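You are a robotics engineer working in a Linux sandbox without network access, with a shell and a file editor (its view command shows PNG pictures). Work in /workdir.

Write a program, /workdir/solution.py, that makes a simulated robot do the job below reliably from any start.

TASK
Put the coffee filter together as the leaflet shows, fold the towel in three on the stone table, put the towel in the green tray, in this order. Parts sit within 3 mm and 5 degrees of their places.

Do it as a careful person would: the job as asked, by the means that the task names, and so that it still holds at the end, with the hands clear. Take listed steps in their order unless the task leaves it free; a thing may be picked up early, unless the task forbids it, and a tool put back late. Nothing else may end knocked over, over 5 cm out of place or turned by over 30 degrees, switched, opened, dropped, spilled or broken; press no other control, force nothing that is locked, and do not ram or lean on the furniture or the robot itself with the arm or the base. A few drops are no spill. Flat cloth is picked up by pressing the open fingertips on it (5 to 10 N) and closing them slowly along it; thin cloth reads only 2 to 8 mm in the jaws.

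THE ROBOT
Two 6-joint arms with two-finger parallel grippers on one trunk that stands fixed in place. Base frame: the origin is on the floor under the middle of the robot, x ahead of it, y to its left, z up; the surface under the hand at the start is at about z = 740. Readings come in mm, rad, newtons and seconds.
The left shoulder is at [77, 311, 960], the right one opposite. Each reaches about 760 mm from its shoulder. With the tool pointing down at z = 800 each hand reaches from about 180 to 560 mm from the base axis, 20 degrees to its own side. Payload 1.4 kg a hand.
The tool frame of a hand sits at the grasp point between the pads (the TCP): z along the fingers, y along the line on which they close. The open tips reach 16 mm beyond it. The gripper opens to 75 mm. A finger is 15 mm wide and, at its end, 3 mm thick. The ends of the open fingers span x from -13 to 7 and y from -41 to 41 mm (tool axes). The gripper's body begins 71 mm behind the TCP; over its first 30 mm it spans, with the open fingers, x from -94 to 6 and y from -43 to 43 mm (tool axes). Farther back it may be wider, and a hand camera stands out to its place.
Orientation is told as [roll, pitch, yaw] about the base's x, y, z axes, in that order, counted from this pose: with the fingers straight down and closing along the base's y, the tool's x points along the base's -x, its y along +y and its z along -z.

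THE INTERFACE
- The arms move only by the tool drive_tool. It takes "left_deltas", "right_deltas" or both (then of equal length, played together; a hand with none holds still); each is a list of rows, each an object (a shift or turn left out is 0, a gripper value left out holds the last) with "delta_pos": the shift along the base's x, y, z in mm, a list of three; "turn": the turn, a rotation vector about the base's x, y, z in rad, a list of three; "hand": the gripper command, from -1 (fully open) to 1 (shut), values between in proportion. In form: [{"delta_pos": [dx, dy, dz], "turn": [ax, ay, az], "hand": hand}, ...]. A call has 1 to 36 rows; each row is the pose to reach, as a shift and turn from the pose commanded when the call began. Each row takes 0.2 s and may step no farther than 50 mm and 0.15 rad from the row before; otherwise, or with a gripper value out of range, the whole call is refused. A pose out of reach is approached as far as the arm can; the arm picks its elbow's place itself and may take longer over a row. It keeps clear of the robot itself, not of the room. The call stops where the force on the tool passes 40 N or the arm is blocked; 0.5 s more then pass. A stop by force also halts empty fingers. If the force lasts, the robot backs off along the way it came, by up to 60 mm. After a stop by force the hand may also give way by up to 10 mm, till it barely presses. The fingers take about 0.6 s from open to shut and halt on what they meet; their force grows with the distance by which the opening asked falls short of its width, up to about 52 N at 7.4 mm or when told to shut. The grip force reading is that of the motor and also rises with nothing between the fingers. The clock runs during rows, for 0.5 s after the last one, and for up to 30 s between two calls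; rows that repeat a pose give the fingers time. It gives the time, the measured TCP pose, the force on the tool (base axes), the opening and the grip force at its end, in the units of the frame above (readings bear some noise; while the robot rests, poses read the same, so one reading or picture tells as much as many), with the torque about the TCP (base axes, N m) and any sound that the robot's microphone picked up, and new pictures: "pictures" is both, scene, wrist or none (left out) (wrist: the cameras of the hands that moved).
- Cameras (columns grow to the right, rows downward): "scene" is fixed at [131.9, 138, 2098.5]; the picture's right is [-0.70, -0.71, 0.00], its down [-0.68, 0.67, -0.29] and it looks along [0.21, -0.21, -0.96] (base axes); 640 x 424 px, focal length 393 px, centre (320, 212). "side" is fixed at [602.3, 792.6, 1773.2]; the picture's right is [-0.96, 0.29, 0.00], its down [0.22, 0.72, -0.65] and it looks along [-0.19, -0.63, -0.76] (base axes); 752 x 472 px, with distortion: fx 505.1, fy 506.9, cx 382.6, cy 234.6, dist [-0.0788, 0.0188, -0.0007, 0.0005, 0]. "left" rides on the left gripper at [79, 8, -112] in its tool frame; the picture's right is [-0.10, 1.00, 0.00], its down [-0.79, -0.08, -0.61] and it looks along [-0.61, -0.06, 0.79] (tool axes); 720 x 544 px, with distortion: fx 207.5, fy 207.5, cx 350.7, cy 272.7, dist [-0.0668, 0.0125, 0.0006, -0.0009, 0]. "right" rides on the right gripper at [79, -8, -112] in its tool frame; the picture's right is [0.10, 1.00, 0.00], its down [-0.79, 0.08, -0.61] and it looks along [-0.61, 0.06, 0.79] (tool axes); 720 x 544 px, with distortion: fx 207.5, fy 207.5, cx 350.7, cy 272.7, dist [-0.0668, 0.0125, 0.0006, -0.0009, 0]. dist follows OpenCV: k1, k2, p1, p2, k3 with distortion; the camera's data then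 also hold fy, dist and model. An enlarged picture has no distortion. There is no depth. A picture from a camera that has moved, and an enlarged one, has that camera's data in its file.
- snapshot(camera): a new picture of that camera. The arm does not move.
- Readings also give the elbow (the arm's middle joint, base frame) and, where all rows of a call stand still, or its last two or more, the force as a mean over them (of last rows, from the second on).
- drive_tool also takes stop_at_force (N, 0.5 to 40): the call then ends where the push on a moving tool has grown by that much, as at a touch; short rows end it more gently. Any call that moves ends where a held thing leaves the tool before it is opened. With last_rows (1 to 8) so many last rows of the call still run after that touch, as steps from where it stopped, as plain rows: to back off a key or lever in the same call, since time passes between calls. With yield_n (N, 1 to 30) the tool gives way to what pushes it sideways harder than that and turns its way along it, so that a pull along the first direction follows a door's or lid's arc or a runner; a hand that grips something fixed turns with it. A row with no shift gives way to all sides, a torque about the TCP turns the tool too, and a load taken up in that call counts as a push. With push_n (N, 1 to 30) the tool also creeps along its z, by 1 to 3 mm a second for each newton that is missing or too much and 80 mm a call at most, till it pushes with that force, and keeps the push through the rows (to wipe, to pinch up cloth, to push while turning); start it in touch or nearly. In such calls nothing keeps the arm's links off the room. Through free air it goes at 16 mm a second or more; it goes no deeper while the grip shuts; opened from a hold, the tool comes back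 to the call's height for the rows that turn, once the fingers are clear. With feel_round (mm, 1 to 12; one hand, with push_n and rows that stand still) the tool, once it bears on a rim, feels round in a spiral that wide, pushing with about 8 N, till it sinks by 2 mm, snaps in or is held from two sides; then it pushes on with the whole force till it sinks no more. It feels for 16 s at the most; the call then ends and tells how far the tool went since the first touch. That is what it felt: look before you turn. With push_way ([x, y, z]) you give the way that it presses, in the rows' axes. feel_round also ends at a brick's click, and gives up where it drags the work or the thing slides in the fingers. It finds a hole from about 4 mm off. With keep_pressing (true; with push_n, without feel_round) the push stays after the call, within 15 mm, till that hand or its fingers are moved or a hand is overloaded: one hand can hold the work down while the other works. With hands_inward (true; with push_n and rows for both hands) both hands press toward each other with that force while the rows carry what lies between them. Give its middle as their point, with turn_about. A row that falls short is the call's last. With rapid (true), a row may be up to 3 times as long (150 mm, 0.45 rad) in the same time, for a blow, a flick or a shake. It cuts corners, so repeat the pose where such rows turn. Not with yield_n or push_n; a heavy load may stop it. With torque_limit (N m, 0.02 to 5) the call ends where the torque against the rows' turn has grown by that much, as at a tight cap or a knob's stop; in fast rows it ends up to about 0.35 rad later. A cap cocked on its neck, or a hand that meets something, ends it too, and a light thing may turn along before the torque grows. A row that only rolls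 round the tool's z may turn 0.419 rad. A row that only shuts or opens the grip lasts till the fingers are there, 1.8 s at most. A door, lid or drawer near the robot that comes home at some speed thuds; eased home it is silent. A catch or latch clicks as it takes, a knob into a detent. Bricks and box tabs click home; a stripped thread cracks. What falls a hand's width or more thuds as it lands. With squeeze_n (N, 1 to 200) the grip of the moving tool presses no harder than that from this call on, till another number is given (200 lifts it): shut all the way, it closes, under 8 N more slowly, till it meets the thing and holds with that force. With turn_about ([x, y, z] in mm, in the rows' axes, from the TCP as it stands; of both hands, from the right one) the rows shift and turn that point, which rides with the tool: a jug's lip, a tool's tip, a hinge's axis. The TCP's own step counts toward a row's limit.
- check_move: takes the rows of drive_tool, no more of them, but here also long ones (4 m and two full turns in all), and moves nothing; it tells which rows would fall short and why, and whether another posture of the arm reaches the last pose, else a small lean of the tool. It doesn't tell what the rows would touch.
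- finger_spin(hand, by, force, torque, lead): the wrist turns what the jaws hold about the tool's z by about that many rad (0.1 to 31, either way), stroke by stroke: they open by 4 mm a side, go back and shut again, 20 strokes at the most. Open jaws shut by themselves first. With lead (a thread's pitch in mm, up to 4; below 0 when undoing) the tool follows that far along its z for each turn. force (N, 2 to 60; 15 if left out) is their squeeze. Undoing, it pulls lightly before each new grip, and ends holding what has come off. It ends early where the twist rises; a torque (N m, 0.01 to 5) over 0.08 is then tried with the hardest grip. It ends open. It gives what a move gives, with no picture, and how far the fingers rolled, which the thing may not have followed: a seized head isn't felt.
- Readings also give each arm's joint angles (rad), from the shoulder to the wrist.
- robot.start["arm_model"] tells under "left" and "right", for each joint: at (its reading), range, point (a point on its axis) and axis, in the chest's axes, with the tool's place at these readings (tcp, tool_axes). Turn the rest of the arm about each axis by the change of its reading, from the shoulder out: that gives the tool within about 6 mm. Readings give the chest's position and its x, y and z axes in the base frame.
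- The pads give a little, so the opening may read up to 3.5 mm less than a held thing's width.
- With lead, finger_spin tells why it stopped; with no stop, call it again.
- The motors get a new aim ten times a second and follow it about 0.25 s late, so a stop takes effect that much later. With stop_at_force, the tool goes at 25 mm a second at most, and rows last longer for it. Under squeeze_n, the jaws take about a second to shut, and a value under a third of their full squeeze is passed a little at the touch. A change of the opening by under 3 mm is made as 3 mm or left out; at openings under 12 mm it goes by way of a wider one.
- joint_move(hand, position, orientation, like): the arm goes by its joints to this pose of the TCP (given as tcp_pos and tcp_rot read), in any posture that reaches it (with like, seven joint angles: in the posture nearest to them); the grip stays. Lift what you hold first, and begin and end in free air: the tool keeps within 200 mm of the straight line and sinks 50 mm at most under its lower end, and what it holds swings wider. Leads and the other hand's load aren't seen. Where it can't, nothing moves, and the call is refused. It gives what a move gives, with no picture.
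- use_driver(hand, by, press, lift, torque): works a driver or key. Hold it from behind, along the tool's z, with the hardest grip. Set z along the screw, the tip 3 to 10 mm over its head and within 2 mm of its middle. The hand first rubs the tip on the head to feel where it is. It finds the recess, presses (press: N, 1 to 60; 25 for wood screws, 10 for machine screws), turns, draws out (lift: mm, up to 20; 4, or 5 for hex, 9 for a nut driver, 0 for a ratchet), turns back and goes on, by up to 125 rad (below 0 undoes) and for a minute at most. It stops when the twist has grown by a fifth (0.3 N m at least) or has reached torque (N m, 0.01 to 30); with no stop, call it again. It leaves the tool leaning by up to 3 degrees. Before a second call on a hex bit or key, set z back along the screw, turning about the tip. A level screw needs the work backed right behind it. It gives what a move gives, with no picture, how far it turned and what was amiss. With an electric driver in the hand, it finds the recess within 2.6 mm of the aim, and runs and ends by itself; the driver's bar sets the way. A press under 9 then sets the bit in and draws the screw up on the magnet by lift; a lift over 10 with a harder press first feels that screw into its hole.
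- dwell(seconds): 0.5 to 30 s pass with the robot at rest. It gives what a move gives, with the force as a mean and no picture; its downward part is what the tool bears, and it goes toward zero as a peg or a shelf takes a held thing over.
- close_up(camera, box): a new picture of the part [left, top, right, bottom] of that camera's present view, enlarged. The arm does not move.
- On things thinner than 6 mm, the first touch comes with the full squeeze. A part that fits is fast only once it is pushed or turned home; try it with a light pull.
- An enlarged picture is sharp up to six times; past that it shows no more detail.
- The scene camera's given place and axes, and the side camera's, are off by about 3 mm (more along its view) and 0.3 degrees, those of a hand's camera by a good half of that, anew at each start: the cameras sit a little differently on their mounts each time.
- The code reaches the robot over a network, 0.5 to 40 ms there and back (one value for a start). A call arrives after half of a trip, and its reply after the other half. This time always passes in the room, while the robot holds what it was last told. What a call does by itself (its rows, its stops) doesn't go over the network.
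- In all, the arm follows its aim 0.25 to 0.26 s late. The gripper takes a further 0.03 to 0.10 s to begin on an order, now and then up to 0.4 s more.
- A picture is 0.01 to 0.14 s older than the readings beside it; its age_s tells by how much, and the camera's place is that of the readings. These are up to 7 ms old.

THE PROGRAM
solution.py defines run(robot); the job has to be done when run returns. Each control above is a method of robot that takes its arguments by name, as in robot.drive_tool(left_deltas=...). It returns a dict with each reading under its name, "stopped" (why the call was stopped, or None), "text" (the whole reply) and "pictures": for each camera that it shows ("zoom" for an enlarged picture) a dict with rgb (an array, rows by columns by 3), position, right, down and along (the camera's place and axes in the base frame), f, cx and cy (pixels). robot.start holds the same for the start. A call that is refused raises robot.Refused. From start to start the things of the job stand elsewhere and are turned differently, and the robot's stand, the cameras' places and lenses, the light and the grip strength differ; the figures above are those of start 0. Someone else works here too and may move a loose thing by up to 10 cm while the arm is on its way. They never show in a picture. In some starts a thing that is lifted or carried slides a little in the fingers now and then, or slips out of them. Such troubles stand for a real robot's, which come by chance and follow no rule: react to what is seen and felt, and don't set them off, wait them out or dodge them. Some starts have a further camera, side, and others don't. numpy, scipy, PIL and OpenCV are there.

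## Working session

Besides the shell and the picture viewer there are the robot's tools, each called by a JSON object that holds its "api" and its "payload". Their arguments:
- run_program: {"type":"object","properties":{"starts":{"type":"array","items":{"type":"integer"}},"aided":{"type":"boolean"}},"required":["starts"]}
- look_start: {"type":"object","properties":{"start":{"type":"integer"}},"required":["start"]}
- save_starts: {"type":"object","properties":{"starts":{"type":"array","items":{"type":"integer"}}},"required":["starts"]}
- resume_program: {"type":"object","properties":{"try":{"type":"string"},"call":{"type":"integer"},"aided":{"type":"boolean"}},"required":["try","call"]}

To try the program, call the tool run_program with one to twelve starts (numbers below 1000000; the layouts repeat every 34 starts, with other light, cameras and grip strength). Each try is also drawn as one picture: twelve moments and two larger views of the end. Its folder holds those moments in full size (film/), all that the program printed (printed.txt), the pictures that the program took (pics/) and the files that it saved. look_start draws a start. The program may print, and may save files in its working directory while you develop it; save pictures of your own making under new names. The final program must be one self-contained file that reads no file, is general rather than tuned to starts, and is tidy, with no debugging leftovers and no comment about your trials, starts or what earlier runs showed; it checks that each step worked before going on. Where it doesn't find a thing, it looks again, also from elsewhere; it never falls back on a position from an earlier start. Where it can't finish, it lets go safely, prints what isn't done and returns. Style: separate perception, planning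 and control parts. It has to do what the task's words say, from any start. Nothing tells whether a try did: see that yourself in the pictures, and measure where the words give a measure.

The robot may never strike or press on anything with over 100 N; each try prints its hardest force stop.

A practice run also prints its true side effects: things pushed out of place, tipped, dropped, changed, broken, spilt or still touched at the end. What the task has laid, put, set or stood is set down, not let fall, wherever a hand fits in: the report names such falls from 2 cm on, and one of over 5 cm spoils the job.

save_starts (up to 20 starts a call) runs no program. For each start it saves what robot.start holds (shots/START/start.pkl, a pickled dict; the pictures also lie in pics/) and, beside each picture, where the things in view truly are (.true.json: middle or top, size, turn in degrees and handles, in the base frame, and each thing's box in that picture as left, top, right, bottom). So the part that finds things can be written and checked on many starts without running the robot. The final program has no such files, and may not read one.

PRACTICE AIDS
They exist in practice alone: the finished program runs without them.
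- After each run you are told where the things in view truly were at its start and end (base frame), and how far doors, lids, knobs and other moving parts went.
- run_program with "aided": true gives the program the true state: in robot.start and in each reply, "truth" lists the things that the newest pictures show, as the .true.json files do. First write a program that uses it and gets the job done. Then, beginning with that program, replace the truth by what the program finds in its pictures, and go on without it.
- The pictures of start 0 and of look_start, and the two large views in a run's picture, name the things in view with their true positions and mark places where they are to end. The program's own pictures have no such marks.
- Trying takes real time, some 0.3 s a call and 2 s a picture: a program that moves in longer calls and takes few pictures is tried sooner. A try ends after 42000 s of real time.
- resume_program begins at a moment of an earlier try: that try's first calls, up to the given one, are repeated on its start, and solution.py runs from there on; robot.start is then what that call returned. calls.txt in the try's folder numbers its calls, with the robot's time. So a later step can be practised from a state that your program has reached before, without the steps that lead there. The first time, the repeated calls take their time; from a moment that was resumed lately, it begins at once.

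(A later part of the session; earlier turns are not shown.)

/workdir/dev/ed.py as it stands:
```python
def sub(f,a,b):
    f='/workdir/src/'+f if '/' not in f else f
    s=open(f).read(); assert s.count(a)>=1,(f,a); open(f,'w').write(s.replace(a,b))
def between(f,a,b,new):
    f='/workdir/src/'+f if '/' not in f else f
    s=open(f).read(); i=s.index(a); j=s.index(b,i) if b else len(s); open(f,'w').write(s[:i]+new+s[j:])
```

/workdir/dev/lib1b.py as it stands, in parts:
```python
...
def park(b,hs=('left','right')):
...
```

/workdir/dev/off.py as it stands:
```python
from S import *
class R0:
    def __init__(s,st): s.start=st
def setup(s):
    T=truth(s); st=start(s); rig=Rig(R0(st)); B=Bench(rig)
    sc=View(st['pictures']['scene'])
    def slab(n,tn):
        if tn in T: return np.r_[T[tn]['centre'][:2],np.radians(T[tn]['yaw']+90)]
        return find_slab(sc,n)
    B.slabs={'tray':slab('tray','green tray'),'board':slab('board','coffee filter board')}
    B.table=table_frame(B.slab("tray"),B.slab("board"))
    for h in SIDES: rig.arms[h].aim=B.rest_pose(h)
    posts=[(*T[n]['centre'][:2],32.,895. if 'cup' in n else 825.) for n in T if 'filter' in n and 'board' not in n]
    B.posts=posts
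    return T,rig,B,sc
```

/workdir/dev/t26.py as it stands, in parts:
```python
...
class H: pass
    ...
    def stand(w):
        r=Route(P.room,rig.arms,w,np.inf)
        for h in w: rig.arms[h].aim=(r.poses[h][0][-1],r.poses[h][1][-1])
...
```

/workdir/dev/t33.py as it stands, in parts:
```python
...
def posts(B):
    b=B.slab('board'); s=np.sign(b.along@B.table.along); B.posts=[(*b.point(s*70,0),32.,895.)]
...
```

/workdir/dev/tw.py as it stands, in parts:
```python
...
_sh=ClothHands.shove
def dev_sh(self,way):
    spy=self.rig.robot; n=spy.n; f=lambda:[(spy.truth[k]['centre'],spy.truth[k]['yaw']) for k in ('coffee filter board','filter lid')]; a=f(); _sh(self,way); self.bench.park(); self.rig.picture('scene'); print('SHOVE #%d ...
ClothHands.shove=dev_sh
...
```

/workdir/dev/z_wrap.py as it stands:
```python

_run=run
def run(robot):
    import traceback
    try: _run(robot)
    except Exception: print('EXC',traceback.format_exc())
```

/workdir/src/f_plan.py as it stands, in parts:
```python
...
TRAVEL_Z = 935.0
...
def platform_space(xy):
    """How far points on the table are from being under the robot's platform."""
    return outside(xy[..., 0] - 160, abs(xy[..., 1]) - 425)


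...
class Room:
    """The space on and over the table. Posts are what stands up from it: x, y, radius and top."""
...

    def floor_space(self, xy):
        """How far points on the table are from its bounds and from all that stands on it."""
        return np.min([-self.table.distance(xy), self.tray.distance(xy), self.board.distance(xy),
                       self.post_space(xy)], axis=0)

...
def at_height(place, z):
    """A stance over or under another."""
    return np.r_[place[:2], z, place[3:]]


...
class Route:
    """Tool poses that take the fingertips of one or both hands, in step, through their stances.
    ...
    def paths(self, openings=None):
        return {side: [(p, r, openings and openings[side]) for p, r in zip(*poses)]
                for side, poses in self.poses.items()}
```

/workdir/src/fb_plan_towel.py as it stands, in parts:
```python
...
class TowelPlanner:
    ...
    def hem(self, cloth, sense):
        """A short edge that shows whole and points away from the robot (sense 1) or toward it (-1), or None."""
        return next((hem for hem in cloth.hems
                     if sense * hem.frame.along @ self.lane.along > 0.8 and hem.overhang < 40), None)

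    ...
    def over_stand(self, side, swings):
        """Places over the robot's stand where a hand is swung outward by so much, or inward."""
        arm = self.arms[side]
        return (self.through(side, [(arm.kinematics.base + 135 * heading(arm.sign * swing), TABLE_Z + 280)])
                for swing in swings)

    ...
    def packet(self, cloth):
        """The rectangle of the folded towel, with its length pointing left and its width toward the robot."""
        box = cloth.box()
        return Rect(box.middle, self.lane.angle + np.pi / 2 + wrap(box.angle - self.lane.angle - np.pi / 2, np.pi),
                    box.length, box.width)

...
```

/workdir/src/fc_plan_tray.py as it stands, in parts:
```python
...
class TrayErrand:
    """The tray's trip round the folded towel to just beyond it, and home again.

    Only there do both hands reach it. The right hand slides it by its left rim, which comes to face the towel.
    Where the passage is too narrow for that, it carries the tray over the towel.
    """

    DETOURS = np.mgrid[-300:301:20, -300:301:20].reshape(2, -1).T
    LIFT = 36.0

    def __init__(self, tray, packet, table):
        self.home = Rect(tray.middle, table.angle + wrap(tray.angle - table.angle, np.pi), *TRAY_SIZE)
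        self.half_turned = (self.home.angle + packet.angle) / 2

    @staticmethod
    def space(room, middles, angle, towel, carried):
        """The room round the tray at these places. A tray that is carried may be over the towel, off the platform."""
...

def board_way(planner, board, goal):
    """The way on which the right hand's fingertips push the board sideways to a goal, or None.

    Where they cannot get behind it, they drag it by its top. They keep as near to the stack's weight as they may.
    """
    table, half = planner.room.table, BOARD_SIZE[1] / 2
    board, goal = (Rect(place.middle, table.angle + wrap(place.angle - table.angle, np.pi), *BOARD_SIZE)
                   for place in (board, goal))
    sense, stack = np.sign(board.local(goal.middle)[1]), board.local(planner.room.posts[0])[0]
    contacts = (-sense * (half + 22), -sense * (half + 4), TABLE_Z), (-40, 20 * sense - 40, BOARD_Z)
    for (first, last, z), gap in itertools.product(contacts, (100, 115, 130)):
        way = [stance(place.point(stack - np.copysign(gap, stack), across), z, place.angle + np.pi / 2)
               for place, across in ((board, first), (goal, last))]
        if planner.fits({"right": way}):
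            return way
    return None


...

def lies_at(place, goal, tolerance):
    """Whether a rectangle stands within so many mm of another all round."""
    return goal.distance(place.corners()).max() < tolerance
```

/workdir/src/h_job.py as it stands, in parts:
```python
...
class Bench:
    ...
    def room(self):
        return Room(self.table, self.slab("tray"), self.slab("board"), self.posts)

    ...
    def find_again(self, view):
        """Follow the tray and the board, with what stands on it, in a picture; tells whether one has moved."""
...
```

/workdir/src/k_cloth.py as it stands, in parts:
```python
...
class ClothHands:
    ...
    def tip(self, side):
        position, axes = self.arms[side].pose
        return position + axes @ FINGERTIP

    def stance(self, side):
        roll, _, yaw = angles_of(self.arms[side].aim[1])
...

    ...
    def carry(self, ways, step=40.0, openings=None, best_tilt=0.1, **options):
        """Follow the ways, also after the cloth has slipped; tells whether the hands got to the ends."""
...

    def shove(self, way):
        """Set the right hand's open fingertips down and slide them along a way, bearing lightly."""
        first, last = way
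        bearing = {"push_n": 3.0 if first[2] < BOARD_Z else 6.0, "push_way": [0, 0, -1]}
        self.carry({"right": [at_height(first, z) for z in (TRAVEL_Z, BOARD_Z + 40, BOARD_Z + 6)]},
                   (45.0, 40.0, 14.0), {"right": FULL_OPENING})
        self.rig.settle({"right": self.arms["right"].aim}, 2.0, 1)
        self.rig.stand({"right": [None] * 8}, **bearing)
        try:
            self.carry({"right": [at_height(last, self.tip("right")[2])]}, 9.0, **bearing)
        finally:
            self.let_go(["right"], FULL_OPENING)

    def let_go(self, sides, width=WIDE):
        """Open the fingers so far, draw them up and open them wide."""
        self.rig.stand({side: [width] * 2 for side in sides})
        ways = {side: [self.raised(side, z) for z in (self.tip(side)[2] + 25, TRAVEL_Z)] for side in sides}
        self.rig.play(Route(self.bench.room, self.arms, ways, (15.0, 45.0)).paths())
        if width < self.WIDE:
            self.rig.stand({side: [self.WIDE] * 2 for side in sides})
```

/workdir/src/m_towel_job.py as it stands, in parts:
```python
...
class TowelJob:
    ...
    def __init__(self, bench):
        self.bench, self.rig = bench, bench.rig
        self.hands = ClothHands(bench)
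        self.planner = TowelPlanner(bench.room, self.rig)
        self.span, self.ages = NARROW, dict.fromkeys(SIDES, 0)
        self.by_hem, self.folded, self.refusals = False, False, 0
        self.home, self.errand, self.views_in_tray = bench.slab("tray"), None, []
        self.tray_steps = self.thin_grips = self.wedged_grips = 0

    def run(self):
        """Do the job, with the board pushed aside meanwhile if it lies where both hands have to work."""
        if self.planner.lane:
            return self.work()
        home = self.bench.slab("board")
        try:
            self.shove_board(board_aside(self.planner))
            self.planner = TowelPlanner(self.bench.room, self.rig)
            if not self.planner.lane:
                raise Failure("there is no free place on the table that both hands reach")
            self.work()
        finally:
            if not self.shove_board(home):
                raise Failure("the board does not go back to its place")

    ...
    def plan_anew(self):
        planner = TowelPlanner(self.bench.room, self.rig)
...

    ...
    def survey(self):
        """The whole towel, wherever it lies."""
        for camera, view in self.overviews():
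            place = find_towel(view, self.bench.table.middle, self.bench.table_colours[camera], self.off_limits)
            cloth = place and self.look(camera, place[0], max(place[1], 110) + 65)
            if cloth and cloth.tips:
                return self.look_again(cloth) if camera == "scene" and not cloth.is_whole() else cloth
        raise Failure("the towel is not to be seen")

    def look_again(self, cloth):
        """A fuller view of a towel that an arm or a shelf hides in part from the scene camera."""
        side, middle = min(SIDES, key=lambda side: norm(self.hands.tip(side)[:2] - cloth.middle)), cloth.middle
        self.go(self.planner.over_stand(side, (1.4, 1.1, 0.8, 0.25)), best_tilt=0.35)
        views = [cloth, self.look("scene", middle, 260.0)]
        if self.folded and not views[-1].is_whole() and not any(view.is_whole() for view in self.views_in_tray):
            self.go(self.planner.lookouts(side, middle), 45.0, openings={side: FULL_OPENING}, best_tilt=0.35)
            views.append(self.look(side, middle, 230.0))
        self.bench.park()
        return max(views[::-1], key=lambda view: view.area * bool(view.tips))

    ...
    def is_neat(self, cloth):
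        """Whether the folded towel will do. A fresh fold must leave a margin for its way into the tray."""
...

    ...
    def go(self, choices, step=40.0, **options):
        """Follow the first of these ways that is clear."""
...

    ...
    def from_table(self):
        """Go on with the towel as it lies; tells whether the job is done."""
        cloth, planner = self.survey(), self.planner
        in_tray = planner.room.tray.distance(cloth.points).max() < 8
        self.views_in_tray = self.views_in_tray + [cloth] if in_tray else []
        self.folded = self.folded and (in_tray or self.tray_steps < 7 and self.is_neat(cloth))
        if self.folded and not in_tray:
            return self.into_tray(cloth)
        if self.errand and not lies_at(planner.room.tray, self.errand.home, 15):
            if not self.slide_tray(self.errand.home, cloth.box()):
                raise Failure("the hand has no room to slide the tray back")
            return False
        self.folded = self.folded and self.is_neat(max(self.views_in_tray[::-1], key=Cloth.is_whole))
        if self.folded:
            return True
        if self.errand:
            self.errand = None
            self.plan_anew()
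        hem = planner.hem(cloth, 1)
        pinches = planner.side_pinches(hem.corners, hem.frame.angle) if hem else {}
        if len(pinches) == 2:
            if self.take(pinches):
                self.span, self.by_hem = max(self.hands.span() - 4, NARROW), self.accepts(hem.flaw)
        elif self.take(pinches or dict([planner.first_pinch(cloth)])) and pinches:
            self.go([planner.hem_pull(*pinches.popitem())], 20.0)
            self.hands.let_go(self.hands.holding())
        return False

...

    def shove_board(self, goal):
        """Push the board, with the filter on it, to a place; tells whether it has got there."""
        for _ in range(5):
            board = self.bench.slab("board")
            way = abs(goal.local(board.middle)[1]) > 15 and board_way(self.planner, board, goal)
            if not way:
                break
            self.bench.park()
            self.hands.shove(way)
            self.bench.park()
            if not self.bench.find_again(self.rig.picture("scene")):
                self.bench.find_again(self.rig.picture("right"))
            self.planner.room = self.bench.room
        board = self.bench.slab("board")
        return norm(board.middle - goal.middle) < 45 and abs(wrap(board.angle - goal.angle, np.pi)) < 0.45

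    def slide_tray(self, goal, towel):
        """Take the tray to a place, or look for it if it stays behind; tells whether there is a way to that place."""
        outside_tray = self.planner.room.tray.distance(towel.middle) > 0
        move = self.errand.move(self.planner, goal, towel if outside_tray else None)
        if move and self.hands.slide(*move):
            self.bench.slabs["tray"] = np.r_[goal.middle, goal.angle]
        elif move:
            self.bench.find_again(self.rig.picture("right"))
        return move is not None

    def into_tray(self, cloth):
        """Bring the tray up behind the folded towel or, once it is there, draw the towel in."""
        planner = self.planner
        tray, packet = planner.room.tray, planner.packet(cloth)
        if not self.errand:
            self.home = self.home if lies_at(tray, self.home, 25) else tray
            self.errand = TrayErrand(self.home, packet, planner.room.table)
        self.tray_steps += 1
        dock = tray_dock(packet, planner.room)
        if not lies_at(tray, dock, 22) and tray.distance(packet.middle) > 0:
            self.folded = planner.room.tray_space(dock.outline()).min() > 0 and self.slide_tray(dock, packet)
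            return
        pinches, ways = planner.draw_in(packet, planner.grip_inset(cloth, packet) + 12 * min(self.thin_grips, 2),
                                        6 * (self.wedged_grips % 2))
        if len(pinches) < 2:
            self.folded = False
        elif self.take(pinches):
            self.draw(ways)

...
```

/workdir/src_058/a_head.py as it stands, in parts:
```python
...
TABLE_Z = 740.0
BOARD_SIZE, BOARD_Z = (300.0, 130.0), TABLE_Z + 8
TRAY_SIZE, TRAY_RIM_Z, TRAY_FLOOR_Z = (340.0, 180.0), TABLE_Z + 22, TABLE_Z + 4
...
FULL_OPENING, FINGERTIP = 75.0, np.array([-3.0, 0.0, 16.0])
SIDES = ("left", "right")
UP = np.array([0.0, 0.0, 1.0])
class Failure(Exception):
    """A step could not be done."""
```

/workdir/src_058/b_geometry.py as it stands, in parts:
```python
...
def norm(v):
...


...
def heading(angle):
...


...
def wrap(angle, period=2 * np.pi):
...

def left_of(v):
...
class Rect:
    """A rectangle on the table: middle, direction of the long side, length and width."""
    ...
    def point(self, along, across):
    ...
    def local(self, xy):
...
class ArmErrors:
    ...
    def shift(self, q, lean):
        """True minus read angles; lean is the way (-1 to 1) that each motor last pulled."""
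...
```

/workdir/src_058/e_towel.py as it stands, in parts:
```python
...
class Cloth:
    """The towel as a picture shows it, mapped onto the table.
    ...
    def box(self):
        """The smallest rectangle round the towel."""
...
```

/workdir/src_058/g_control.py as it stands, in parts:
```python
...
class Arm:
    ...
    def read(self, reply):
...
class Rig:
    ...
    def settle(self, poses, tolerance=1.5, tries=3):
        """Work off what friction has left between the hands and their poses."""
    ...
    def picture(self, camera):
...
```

View /workdir/dev/m.png

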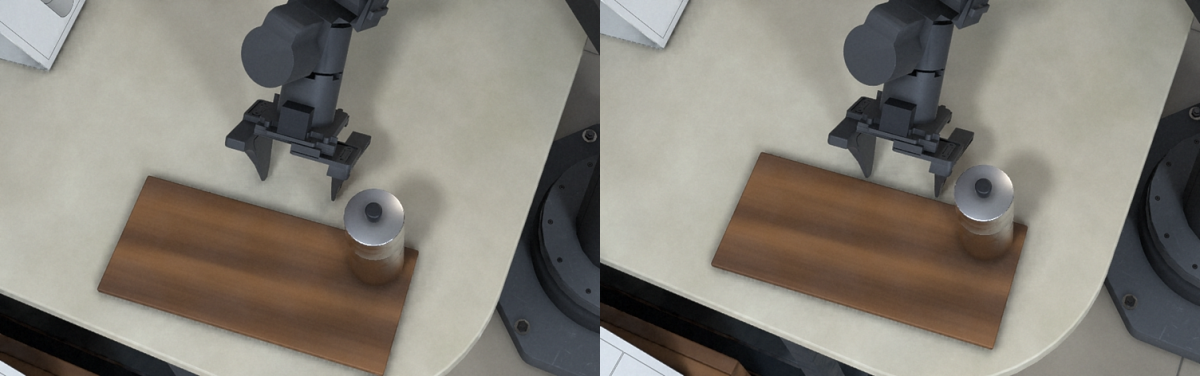

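```bash
cd /workdir/dev; cat > /tmp/p.py <<'EOF'
from ed import *
f='fc_plan_tray.py'
between(f,'def board_way(','def lies_at(','''def board_strokes(room, arms, board, goal):
    """Strokes (hand, first and last stance) with which fingertips on the table push the board sideways to a goal.

    The right hand guides it with both fingers; where that cannot get behind it, the left one nudges it with one.
    Both keep as near to the stack's weight as they may.
    """
    board, goal = (Rect(place.middle, room.table.angle + wrap(place.angle - room.table.angle, np.pi), *BOARD_SIZE)
                   for place in (board, goal))
    sense, stack, half = np.sign(board.local(goal.middle)[1]), room.stack_along(), BOARD_SIZE[1] / 2
    for gap in (100, 115, 130):
        first, last = (stance(place.point(stack + gap, -sense * (half + play)), TABLE_Z, place.angle + np.pi / 2)
                       for place, play in ((board, 20), (goal, 4)))
        if norm(first[:2] - arms["right"].kinematics.base) < 622:
            yield "right", first, last
    for gap in (55, 35, 15, -5) if sense < 0 else ():
        finger = board.point(stack + gap, half + 16)
        yaw = arms["left"].kinematics.bearing(finger)
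        first = stance(finger + 41 * left_of(heading(yaw)), TABLE_Z, yaw)
        yield "left", first, first - stance(90 * goal.across, 0, 0)


def board_stroke(room, arms, board, goal):
    """The first such stroke that has room, or None. The stack goes along with the board."""
    return next(((side, first, last) for side, first, last in board_strokes(room, arms, board, goal)
                 if Route(room, arms, {side: [first]}, np.inf).lack <= 0
                 and Route(room.bare(), arms, {side: [last]}, np.inf).lack <= 0), None)


def board_aside(room, arms):
    """The place farthest to the left to which the board can be pushed and from which it can be fetched back."""
    board = room.board
    places = (Rect(board.middle + shift * room.table.across, board.angle, *BOARD_SIZE) for shift in range(230, 60, -15))
    return next((place for place in places
                 if board_stroke(room, arms, board, place) and board_stroke(room, arms, place, board)), board)


''')
sub(f,'''    sense, stack, half = np.sign(board.local(goal.middle)[1]), room.stack_along(), BOARD_SIZE[1] / 2
''','''    sense, half = np.sign(board.local(goal.middle)[1]), BOARD_SIZE[1] / 2
    stack = -abs(room.board.local(room.posts[0])[0])
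''')
sub(f,'''    Both keep as near to the stack's weight as they may.''','''    Both keep as near as they may to the weight of the stack, which stands at the board's near end.''')
sub(f,'''        self.half_turned = (self.home.angle + packet.angle) / 2
''','''        self.half_turned = (self.home.angle + packet.angle) / 2
        hidden = platform_space(self.home.middle) < 100
        self.outpost = Rect(self.home.point(170 * hidden, 0), self.home.angle, *TRAY_SIZE)
''')
sub(f,'''    Where the passage is too narrow for that, it carries the tray over the towel.
''','''    Where the passage is too narrow for that, it carries the tray over the towel. While the towel is folded anew,
    the tray waits at an outpost: its home, unless that is under the robot's platform.
''')
f='f_plan.py'
sub(f,'''    def floor_space(self, xy):''','''    def bare(self):
        return Room(self.table, self.tray, self.board, [])

    def floor_space(self, xy):''')
f='k_cloth.py'
between(f,'    def shove(self, way):','    def let_go(','''    def shove(self, side, first, last):
        """Set a hand's open fingertips down and slide them from one stance to another, bearing lightly."""
        bearing = {"push_n": 3.0, "push_way": [0, 0, -1]}
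        self.carry({side: [at_height(first, z) for z in (TRAVEL_Z, BOARD_Z + 40, BOARD_Z + 4)]},
                   (45.0, 40.0, 14.0), {side: FULL_OPENING})
        self.rig.settle({side: self.arms[side].aim}, 2.0, 1)
        self.rig.stand({side: [None] * 10}, **bearing)
        stroke = Route(self.bench.room.bare(), self.arms, {side: [at_height(last, self.tip(side)[2])]}, 6.0)
        self.rig.play(stroke.paths(), **bearing)
        self.rig.shift(side, (TRAVEL_Z - self.tip(side)[2]) * UP)

''')
f='m_towel_job.py'
between(f,'    def shove_board(self, goal):','    def slide_tray(','''    def shove_board(self, goal):
        """Push the board, with the filter on it, to a place; tells whether it has got there."""
        bench = self.bench
        for _ in range(8):
            bench.park()
            if not bench.find_again(self.rig.picture("scene")):
                bench.find_again(self.rig.picture("right"))
            board = bench.slab("board")
            stroke = abs(goal.local(board.middle)[1]) > 15 and board_stroke(bench.room, self.rig.arms, board, goal)
            if not stroke:
                break
            self.hands.shove(*stroke)
        return norm(board.middle - goal.middle) < 45 and abs(wrap(board.angle - goal.angle, np.pi)) < 0.45

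''')
sub(f,'board_aside(self.planner)','board_aside(self.bench.room, self.rig.arms)')
between(f,'''        if self.errand and not lies_at(planner.room.tray, self.errand.home, 15):''','''        hem = planner.hem(cloth, 1)''','''        self.folded = self.folded and self.is_neat(max(self.views_in_tray[::-1], key=Cloth.is_whole))
        if self.errand:
            self.tray_rest = self.errand.home if self.folded else self.errand.outpost
            if not lies_at(planner.room.tray, self.tray_rest, 15):
                if not self.slide_tray(self.tray_rest, cloth.box()):
                    raise Failure("the hand has no room to slide the tray back")
                return False
        if self.folded:
            return True
        if self.errand:
            self.errand = None
            self.plan_anew()
''')
sub(f,'self.home = self.home if lies_at(tray, self.home, 25) else tray','self.home = self.home if lies_at(tray, self.tray_rest, 25) else tray')
sub(f,'''        self.home, self.errand, self.views_in_tray = bench.slab("tray"), None, []
''','''        self.home = self.tray_rest = bench.slab("tray")
        self.errand, self.views_in_tray = None, []
''')
sub(f,'''            if cloth and cloth.tips:
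''','''            if cloth and (cloth.tips or self.folded and self.views_in_tray):
''')
between(f,'''        side, middle = min(SIDES, key=lambda side: norm(self.hands.tip(side)[:2] - cloth.middle)), cloth.middle''','''        views = [cloth''','''        side, middle = min(SIDES, key=lambda side: norm(self.hands.tip(side)[:2] - cloth.middle)), cloth.middle
        outward = self.rig.arms[side].sign * self.rig.arms[side].kinematics.bearing(middle) > 0.9
        self.go(self.planner.over_stand(side, (-0.7, -0.3) if outward else (1.4, 1.1, 0.8, 0.25)), best_tilt=0.35)
''')
s=open('tw.py').read()
s=s.replace("def dev_sh(self,way):","def dev_sh(self,side,*way):").replace("_sh(self,way)","_sh(self,side,*way)").replace("'SHOVE #%d-%d'%(n,spy.n),","'SHOVE #%d-%d'%(n,spy.n),side,")
open('tw.py','w').write(s)
EOF
PYTHONPATH=.:$PYTHONPATH python3 /tmp/p.py; grep -n "class Cloth" -A165 ../src/e_towel.py; python3 - <<'EOF'
from off import *
print([(s,round(setup(s)[2].table.angle,2),int(platform_space(setup(s)[2].slab('tray').middle))) for s in range(34)])
EOF
```

```text
132:class Cloth:
133-    """The towel as a picture shows it, mapped onto the table.
134-
135-    ignore and hidden tell for points on the table where the towel cannot lie, and where it cannot be seen.
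136-    """
137-
138-    def __init__(self, view, middle, half, table, ignore, hidden):
139-        self.grid = Grid(middle, half, 1.5)
140-        points = self.grid.points()
141-        (red, wood), ignored = redness(view, at(points, TABLE_Z + 2), table), ignore(points)
142-        self.red, self.hidden = red * ~ignored, hidden(points) | ~view.sees(at(points, TABLE_Z), 3)
143-        self.mask = towel_mask(self.red, self.hidden)
144-        self.hidden |= wood & (cv2.dilate(ignored.astype(np.uint8), disc(12)) == 0)
145-        self.points, self.area = points[self.mask], self.mask.sum() * self.grid.step ** 2
146-        self.stripes, self.corners, self.tips, self.hems = [], [], [], []
147-        if self.area > 3000:
148-            self.middle = self.points.mean(axis=0)
149-            self.stripes = [self.stripe_along(line) for line in self.dark_lines()]
150-            self.corners = [end for stripe in self.stripes for end in stripe.corners if end.flat or end.breadth < 60]
151-            self.stripes = list(joined(self.stripes)) + self.stripes
152-            self.hems = [Hem(stripe, self) for stripe in self.stripes if stripe.is_whole()]
153-            self.tips = self.outline_tips()
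154-
155-    def is_whole(self):
156-        """Whether all of the outline is in view."""
157-        unseen = np.pad(self.hidden[1:-1, 1:-1], 1, constant_values=True)
158-        return not (cv2.dilate(self.mask.astype(np.uint8), disc(6)) & unseen).any()
159-
160-    def fold_flaw(self):
161-        """By how many mm the outline and the upper stripe miss those of the towel folded in three."""
162-        box, flaws = self.box(), [np.inf]
163-        for stripe in self.stripes:
164-            ends = abs(box.local(stripe.middle + np.outer(stripe.span, stripe.direction)))
165-            misses = np.linalg.norm(ends - [box.length / 2 - 6, box.width / 2 - STRIPE_INSET], axis=1)
166-            flaws.append(max(misses.max() - 6, (stripe.gap - 20) / 3, (box.length - stripe.length) / 2 - 12))
167-        return max(box.length - TOWEL_WIDTH - 6, 2 * (TOWEL_WIDTH - 5 - box.length), abs(box.width - THIRD) - 2,
168-                   box.width - self.area / box.length - 10, min(flaws))
169-
170-    def breadth_toward(self, direction):
171-        """How broad the towel's end is that points this way."""
172-        along = self.points @ direction
173-        return np.ptp(self.points[along > along.max() - 60] @ left_of(direction)) if self.tips else 0.0
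174-
175-    def box(self):
176-        """The smallest rectangle round the towel."""
177-        middle, size, angle = cv2.minAreaRect(self.points.astype(np.float32))
178-        return Rect(middle, np.radians(angle) + np.pi / 2 * (size[1] > size[0]), max(size), min(size))
179-
180-    def values(self, image, xy):
181-        xy = np.asarray(xy, float)
182-        return sample(image.astype(np.float32), self.grid.cells(xy.reshape(-1, xy.shape[-2], 2))).reshape(xy.shape[:-1])
183-
184-    def dark_lines(self):
185-        """The middle line of each visible piece of the dark stripes."""
186-        dark = cv2.morphologyEx((self.mask & (self.red > 0.76)).astype(np.uint8), cv2.MORPH_OPEN, disc(1))
187-        for piece in blobs(dark):
188-            window = ndimage.find_objects(piece.astype(int))[0]
189-            mask, xy = piece[window].astype(np.uint8), self.grid.points()[window]
190-            if mask.sum() * self.grid.step ** 2 < 220:
191-                break
192-            steps = steps_from(mask, tuple(np.argwhere(mask)[0]))
193-            steps = steps_from(mask, np.unravel_index(steps.argmax(), steps.shape)) // 4
194-            line = np.array([xy[(steps == k) & (mask > 0)].mean(axis=0) for k in range(int(steps.max()) + 1)])
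195-            if len(line) >= 6:
196-                yield line[2:-2]
197-            else:
198-                middle = xy[mask > 0].mean(axis=0)
199-                yield middle + np.outer([-1, 1], np.linalg.svd(xy[mask > 0] - middle, full_matrices=False)[2][0])
200-
201-    def stripe_along(self, line):
202-        points, ends = [line], []
203-        for path in (line, line[::-1]):
204-            outward = unit(path[0] - path[min(8, len(path) - 1)])
205-            ray = path[0] + np.outer(np.arange(160), outward)
206-            dark, rim = np.argmax(self.values(self.red, ray) < 0.55), np.argmin(self.values(self.mask, ray) > 0.5)
207-            points.append(ray[[dark]])
208-            if rim - dark < (75 if len(line) > 25 else 25):
209-                ends.append(self.corner_at(ray[dark if rim - dark < 8 else rim - 2], outward))
210-                if self.values(self.hidden, ray[:rim + 20]).any():
211-                    ends[-1].cover = self.values(self.hidden, ray[dark:]).sum()
212-        return Stripe(np.concatenate(points), ends)
213-
214-    def near(self, point):
215-        """The cloth round a point, and how broad it is there."""
216-        points = self.points[np.linalg.norm(self.points - point, axis=1) < 45]
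217-        return points, len(points) * self.grid.step ** 2 / 45
218-
219-    def pattern_fit(self, point, outward, size):
220-        """How well a square of this size fits a corner's pattern, with the stripe ending at the point.
221-
222-        Also gives the side of the stripe on which the cloth then lies.
223-        """
224-        a, b = (v.ravel() for v in np.meshgrid(np.arange(3.0, size, 2.5), np.r_[3:11:2.5, 33:size:2.5]))
225-        patterns = np.array([unit(red - red.mean()) for red in (towel_pattern(a, b, first) for first in FIRST_LINES)])
226-        poses = list(itertools.product((1, -1), np.arange(-0.2, 0.21, 3.5 / size), (-4, -2, 0, 2, 4), (-2, 0, 2)))
227-        hand, turn, inward, aside = np.array(poses, float).T[..., None]
228-        out = heading(angle_of(outward) + turn)
229-        xy = point - out * (a + inward)[..., None] + left_of(out) * (hand * (b - STRIPE_INSET + aside))[..., None]
230-        red = np.minimum(self.values(self.red, xy), 0.6)
231-        red -= red.mean(axis=1, keepdims=True)
232-        scores = (red @ patterns.T).max(axis=1) / (np.linalg.norm(red, axis=1) + 0.2)
233-        return float(scores.max()), left_of(outward) * hand[scores.argmax(), 0]
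234-
235-    def corner_at(self, point, outward):
236-        return Edge(point, outward, max(self.near(point)[1], 40), *self.pattern_fit(point, outward, 68))
237-
238-    def uncovered(self, corner):
239-        """How far the pattern runs on from a corner unbroken by another layer, from 0 to 1."""
240-        return self.pattern_fit(corner.point, corner.outward, 130)[0]
241-
242-    def corner_near(self, point):
243-        """The corner that was seen at this point before, or None."""
244-        corners = [end for stripe in self.stripes for end in stripe.corners
245-                   if norm(end.point - point) < (70 if end in self.corners else 35)]
246-        return max(corners, key=lambda edge: edge.corner - norm(edge.point - point) / 200, default=None)
247-
248-    def tip(self, direction):
249-        """The place that stands out farthest this way: a flat corner if one lies there."""
250-        point = self.points[np.argmax(self.points @ direction)]
251-        corners = [edge for edge in self.corners if edge.flat and norm(edge.point - point) < 42]
252-        if corners:
253-            return max(corners, key=lambda edge: edge.corner)
254-        points, breadth = self.near(point)
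255-        return Edge(point, point - points.mean(axis=0), breadth)
256-
257-    def outline_tips(self):
258-        """The places that stand out farthest, all round, as far as they are in plain view."""
259-        tips = []
260-        for tip in map(self.tip, heading(np.arange(16) * np.pi / 8)):
261-            in_view = tip.flat or not self.values(self.hidden, tip.point + 15 * heading(np.arange(8) * np.pi / 4)).any()
262-            if in_view and all(norm(tip.point - other.point) > 35 for other in tips):
263-                tips.append(tip)
264-        return tips
[(0, -0.04, 188), (1, 0.03, 210), (2, -0.03, 227), (3, 0.02, 257), (4, -0.06, 233), (5, 0.05, 287), (6, -0.03, 275), (7, 0.01, 253), (8, -0.03, 258), (9, 0.03, 293), (10, 0.01, 226), (11, -0.02, 210), (12, -0.07, 177), (13, 0.04, 290), (14, -0.83, 36), (15, -0.05, 251), (16, -0.04, 246), (17, 0.0, 219), (18, -0.03, 210), (19, 0.05, 220), (20, 0.04, 267), (21, -0.02, 260), (22, -0.02, 260), (23, -0.07, 201), (24, 0.01, 217), (25, 0.01, 243), (26, -0.08, 224), (27, 0.0, 270), (28, 0.01, 256), (29, -0.01, 214), (30, -0.0, 263), (31, -0.03, 244), (32, -0.86, 80), (33, -0.02, 203)]
```

```bash
cd /workdir; ls; wc -l src/*.py; ls runs | tail -5; cat dev/mk.sh
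```

```text
__pycache__
dev
notes
pics
runs
shots
solution.py
src
src_032
src_039
src_044
src_045
src_046
src_049
src_052
src_057
src_058
start0
    23 src/a_head.py
   282 src/b_geometry.py
   172 src/d_room.py
   170 src/dd_parts.py
   264 src/e_towel.py
   160 src/f_plan.py
   177 src/fa_plan_filter.py
   323 src/fb_plan_towel.py
   118 src/fc_plan_tray.py
   286 src/g_control.py
   123 src/h_job.py
   135 src/k_cloth.py
   437 src/l_filter_job.py
   357 src/m_towel_job.py
    22 src/n_run.py
  3049 total
059_start66
060_start48
061_start66
062_start48
063_start48
#!/bin/bash
# usage: mk.sh [dev files...] -> solution.py = src/*.py + dev files
cd /workdir/dev; if [ $# -gt 0 ]; then cat $(LC_ALL=C ls ../src/*.py) "$@" z_wrap.py; else cat $(LC_ALL=C ls ../src/*.py); fi > /workdir/solution.py; python3 -m py_compile /workdir/solution.py
```

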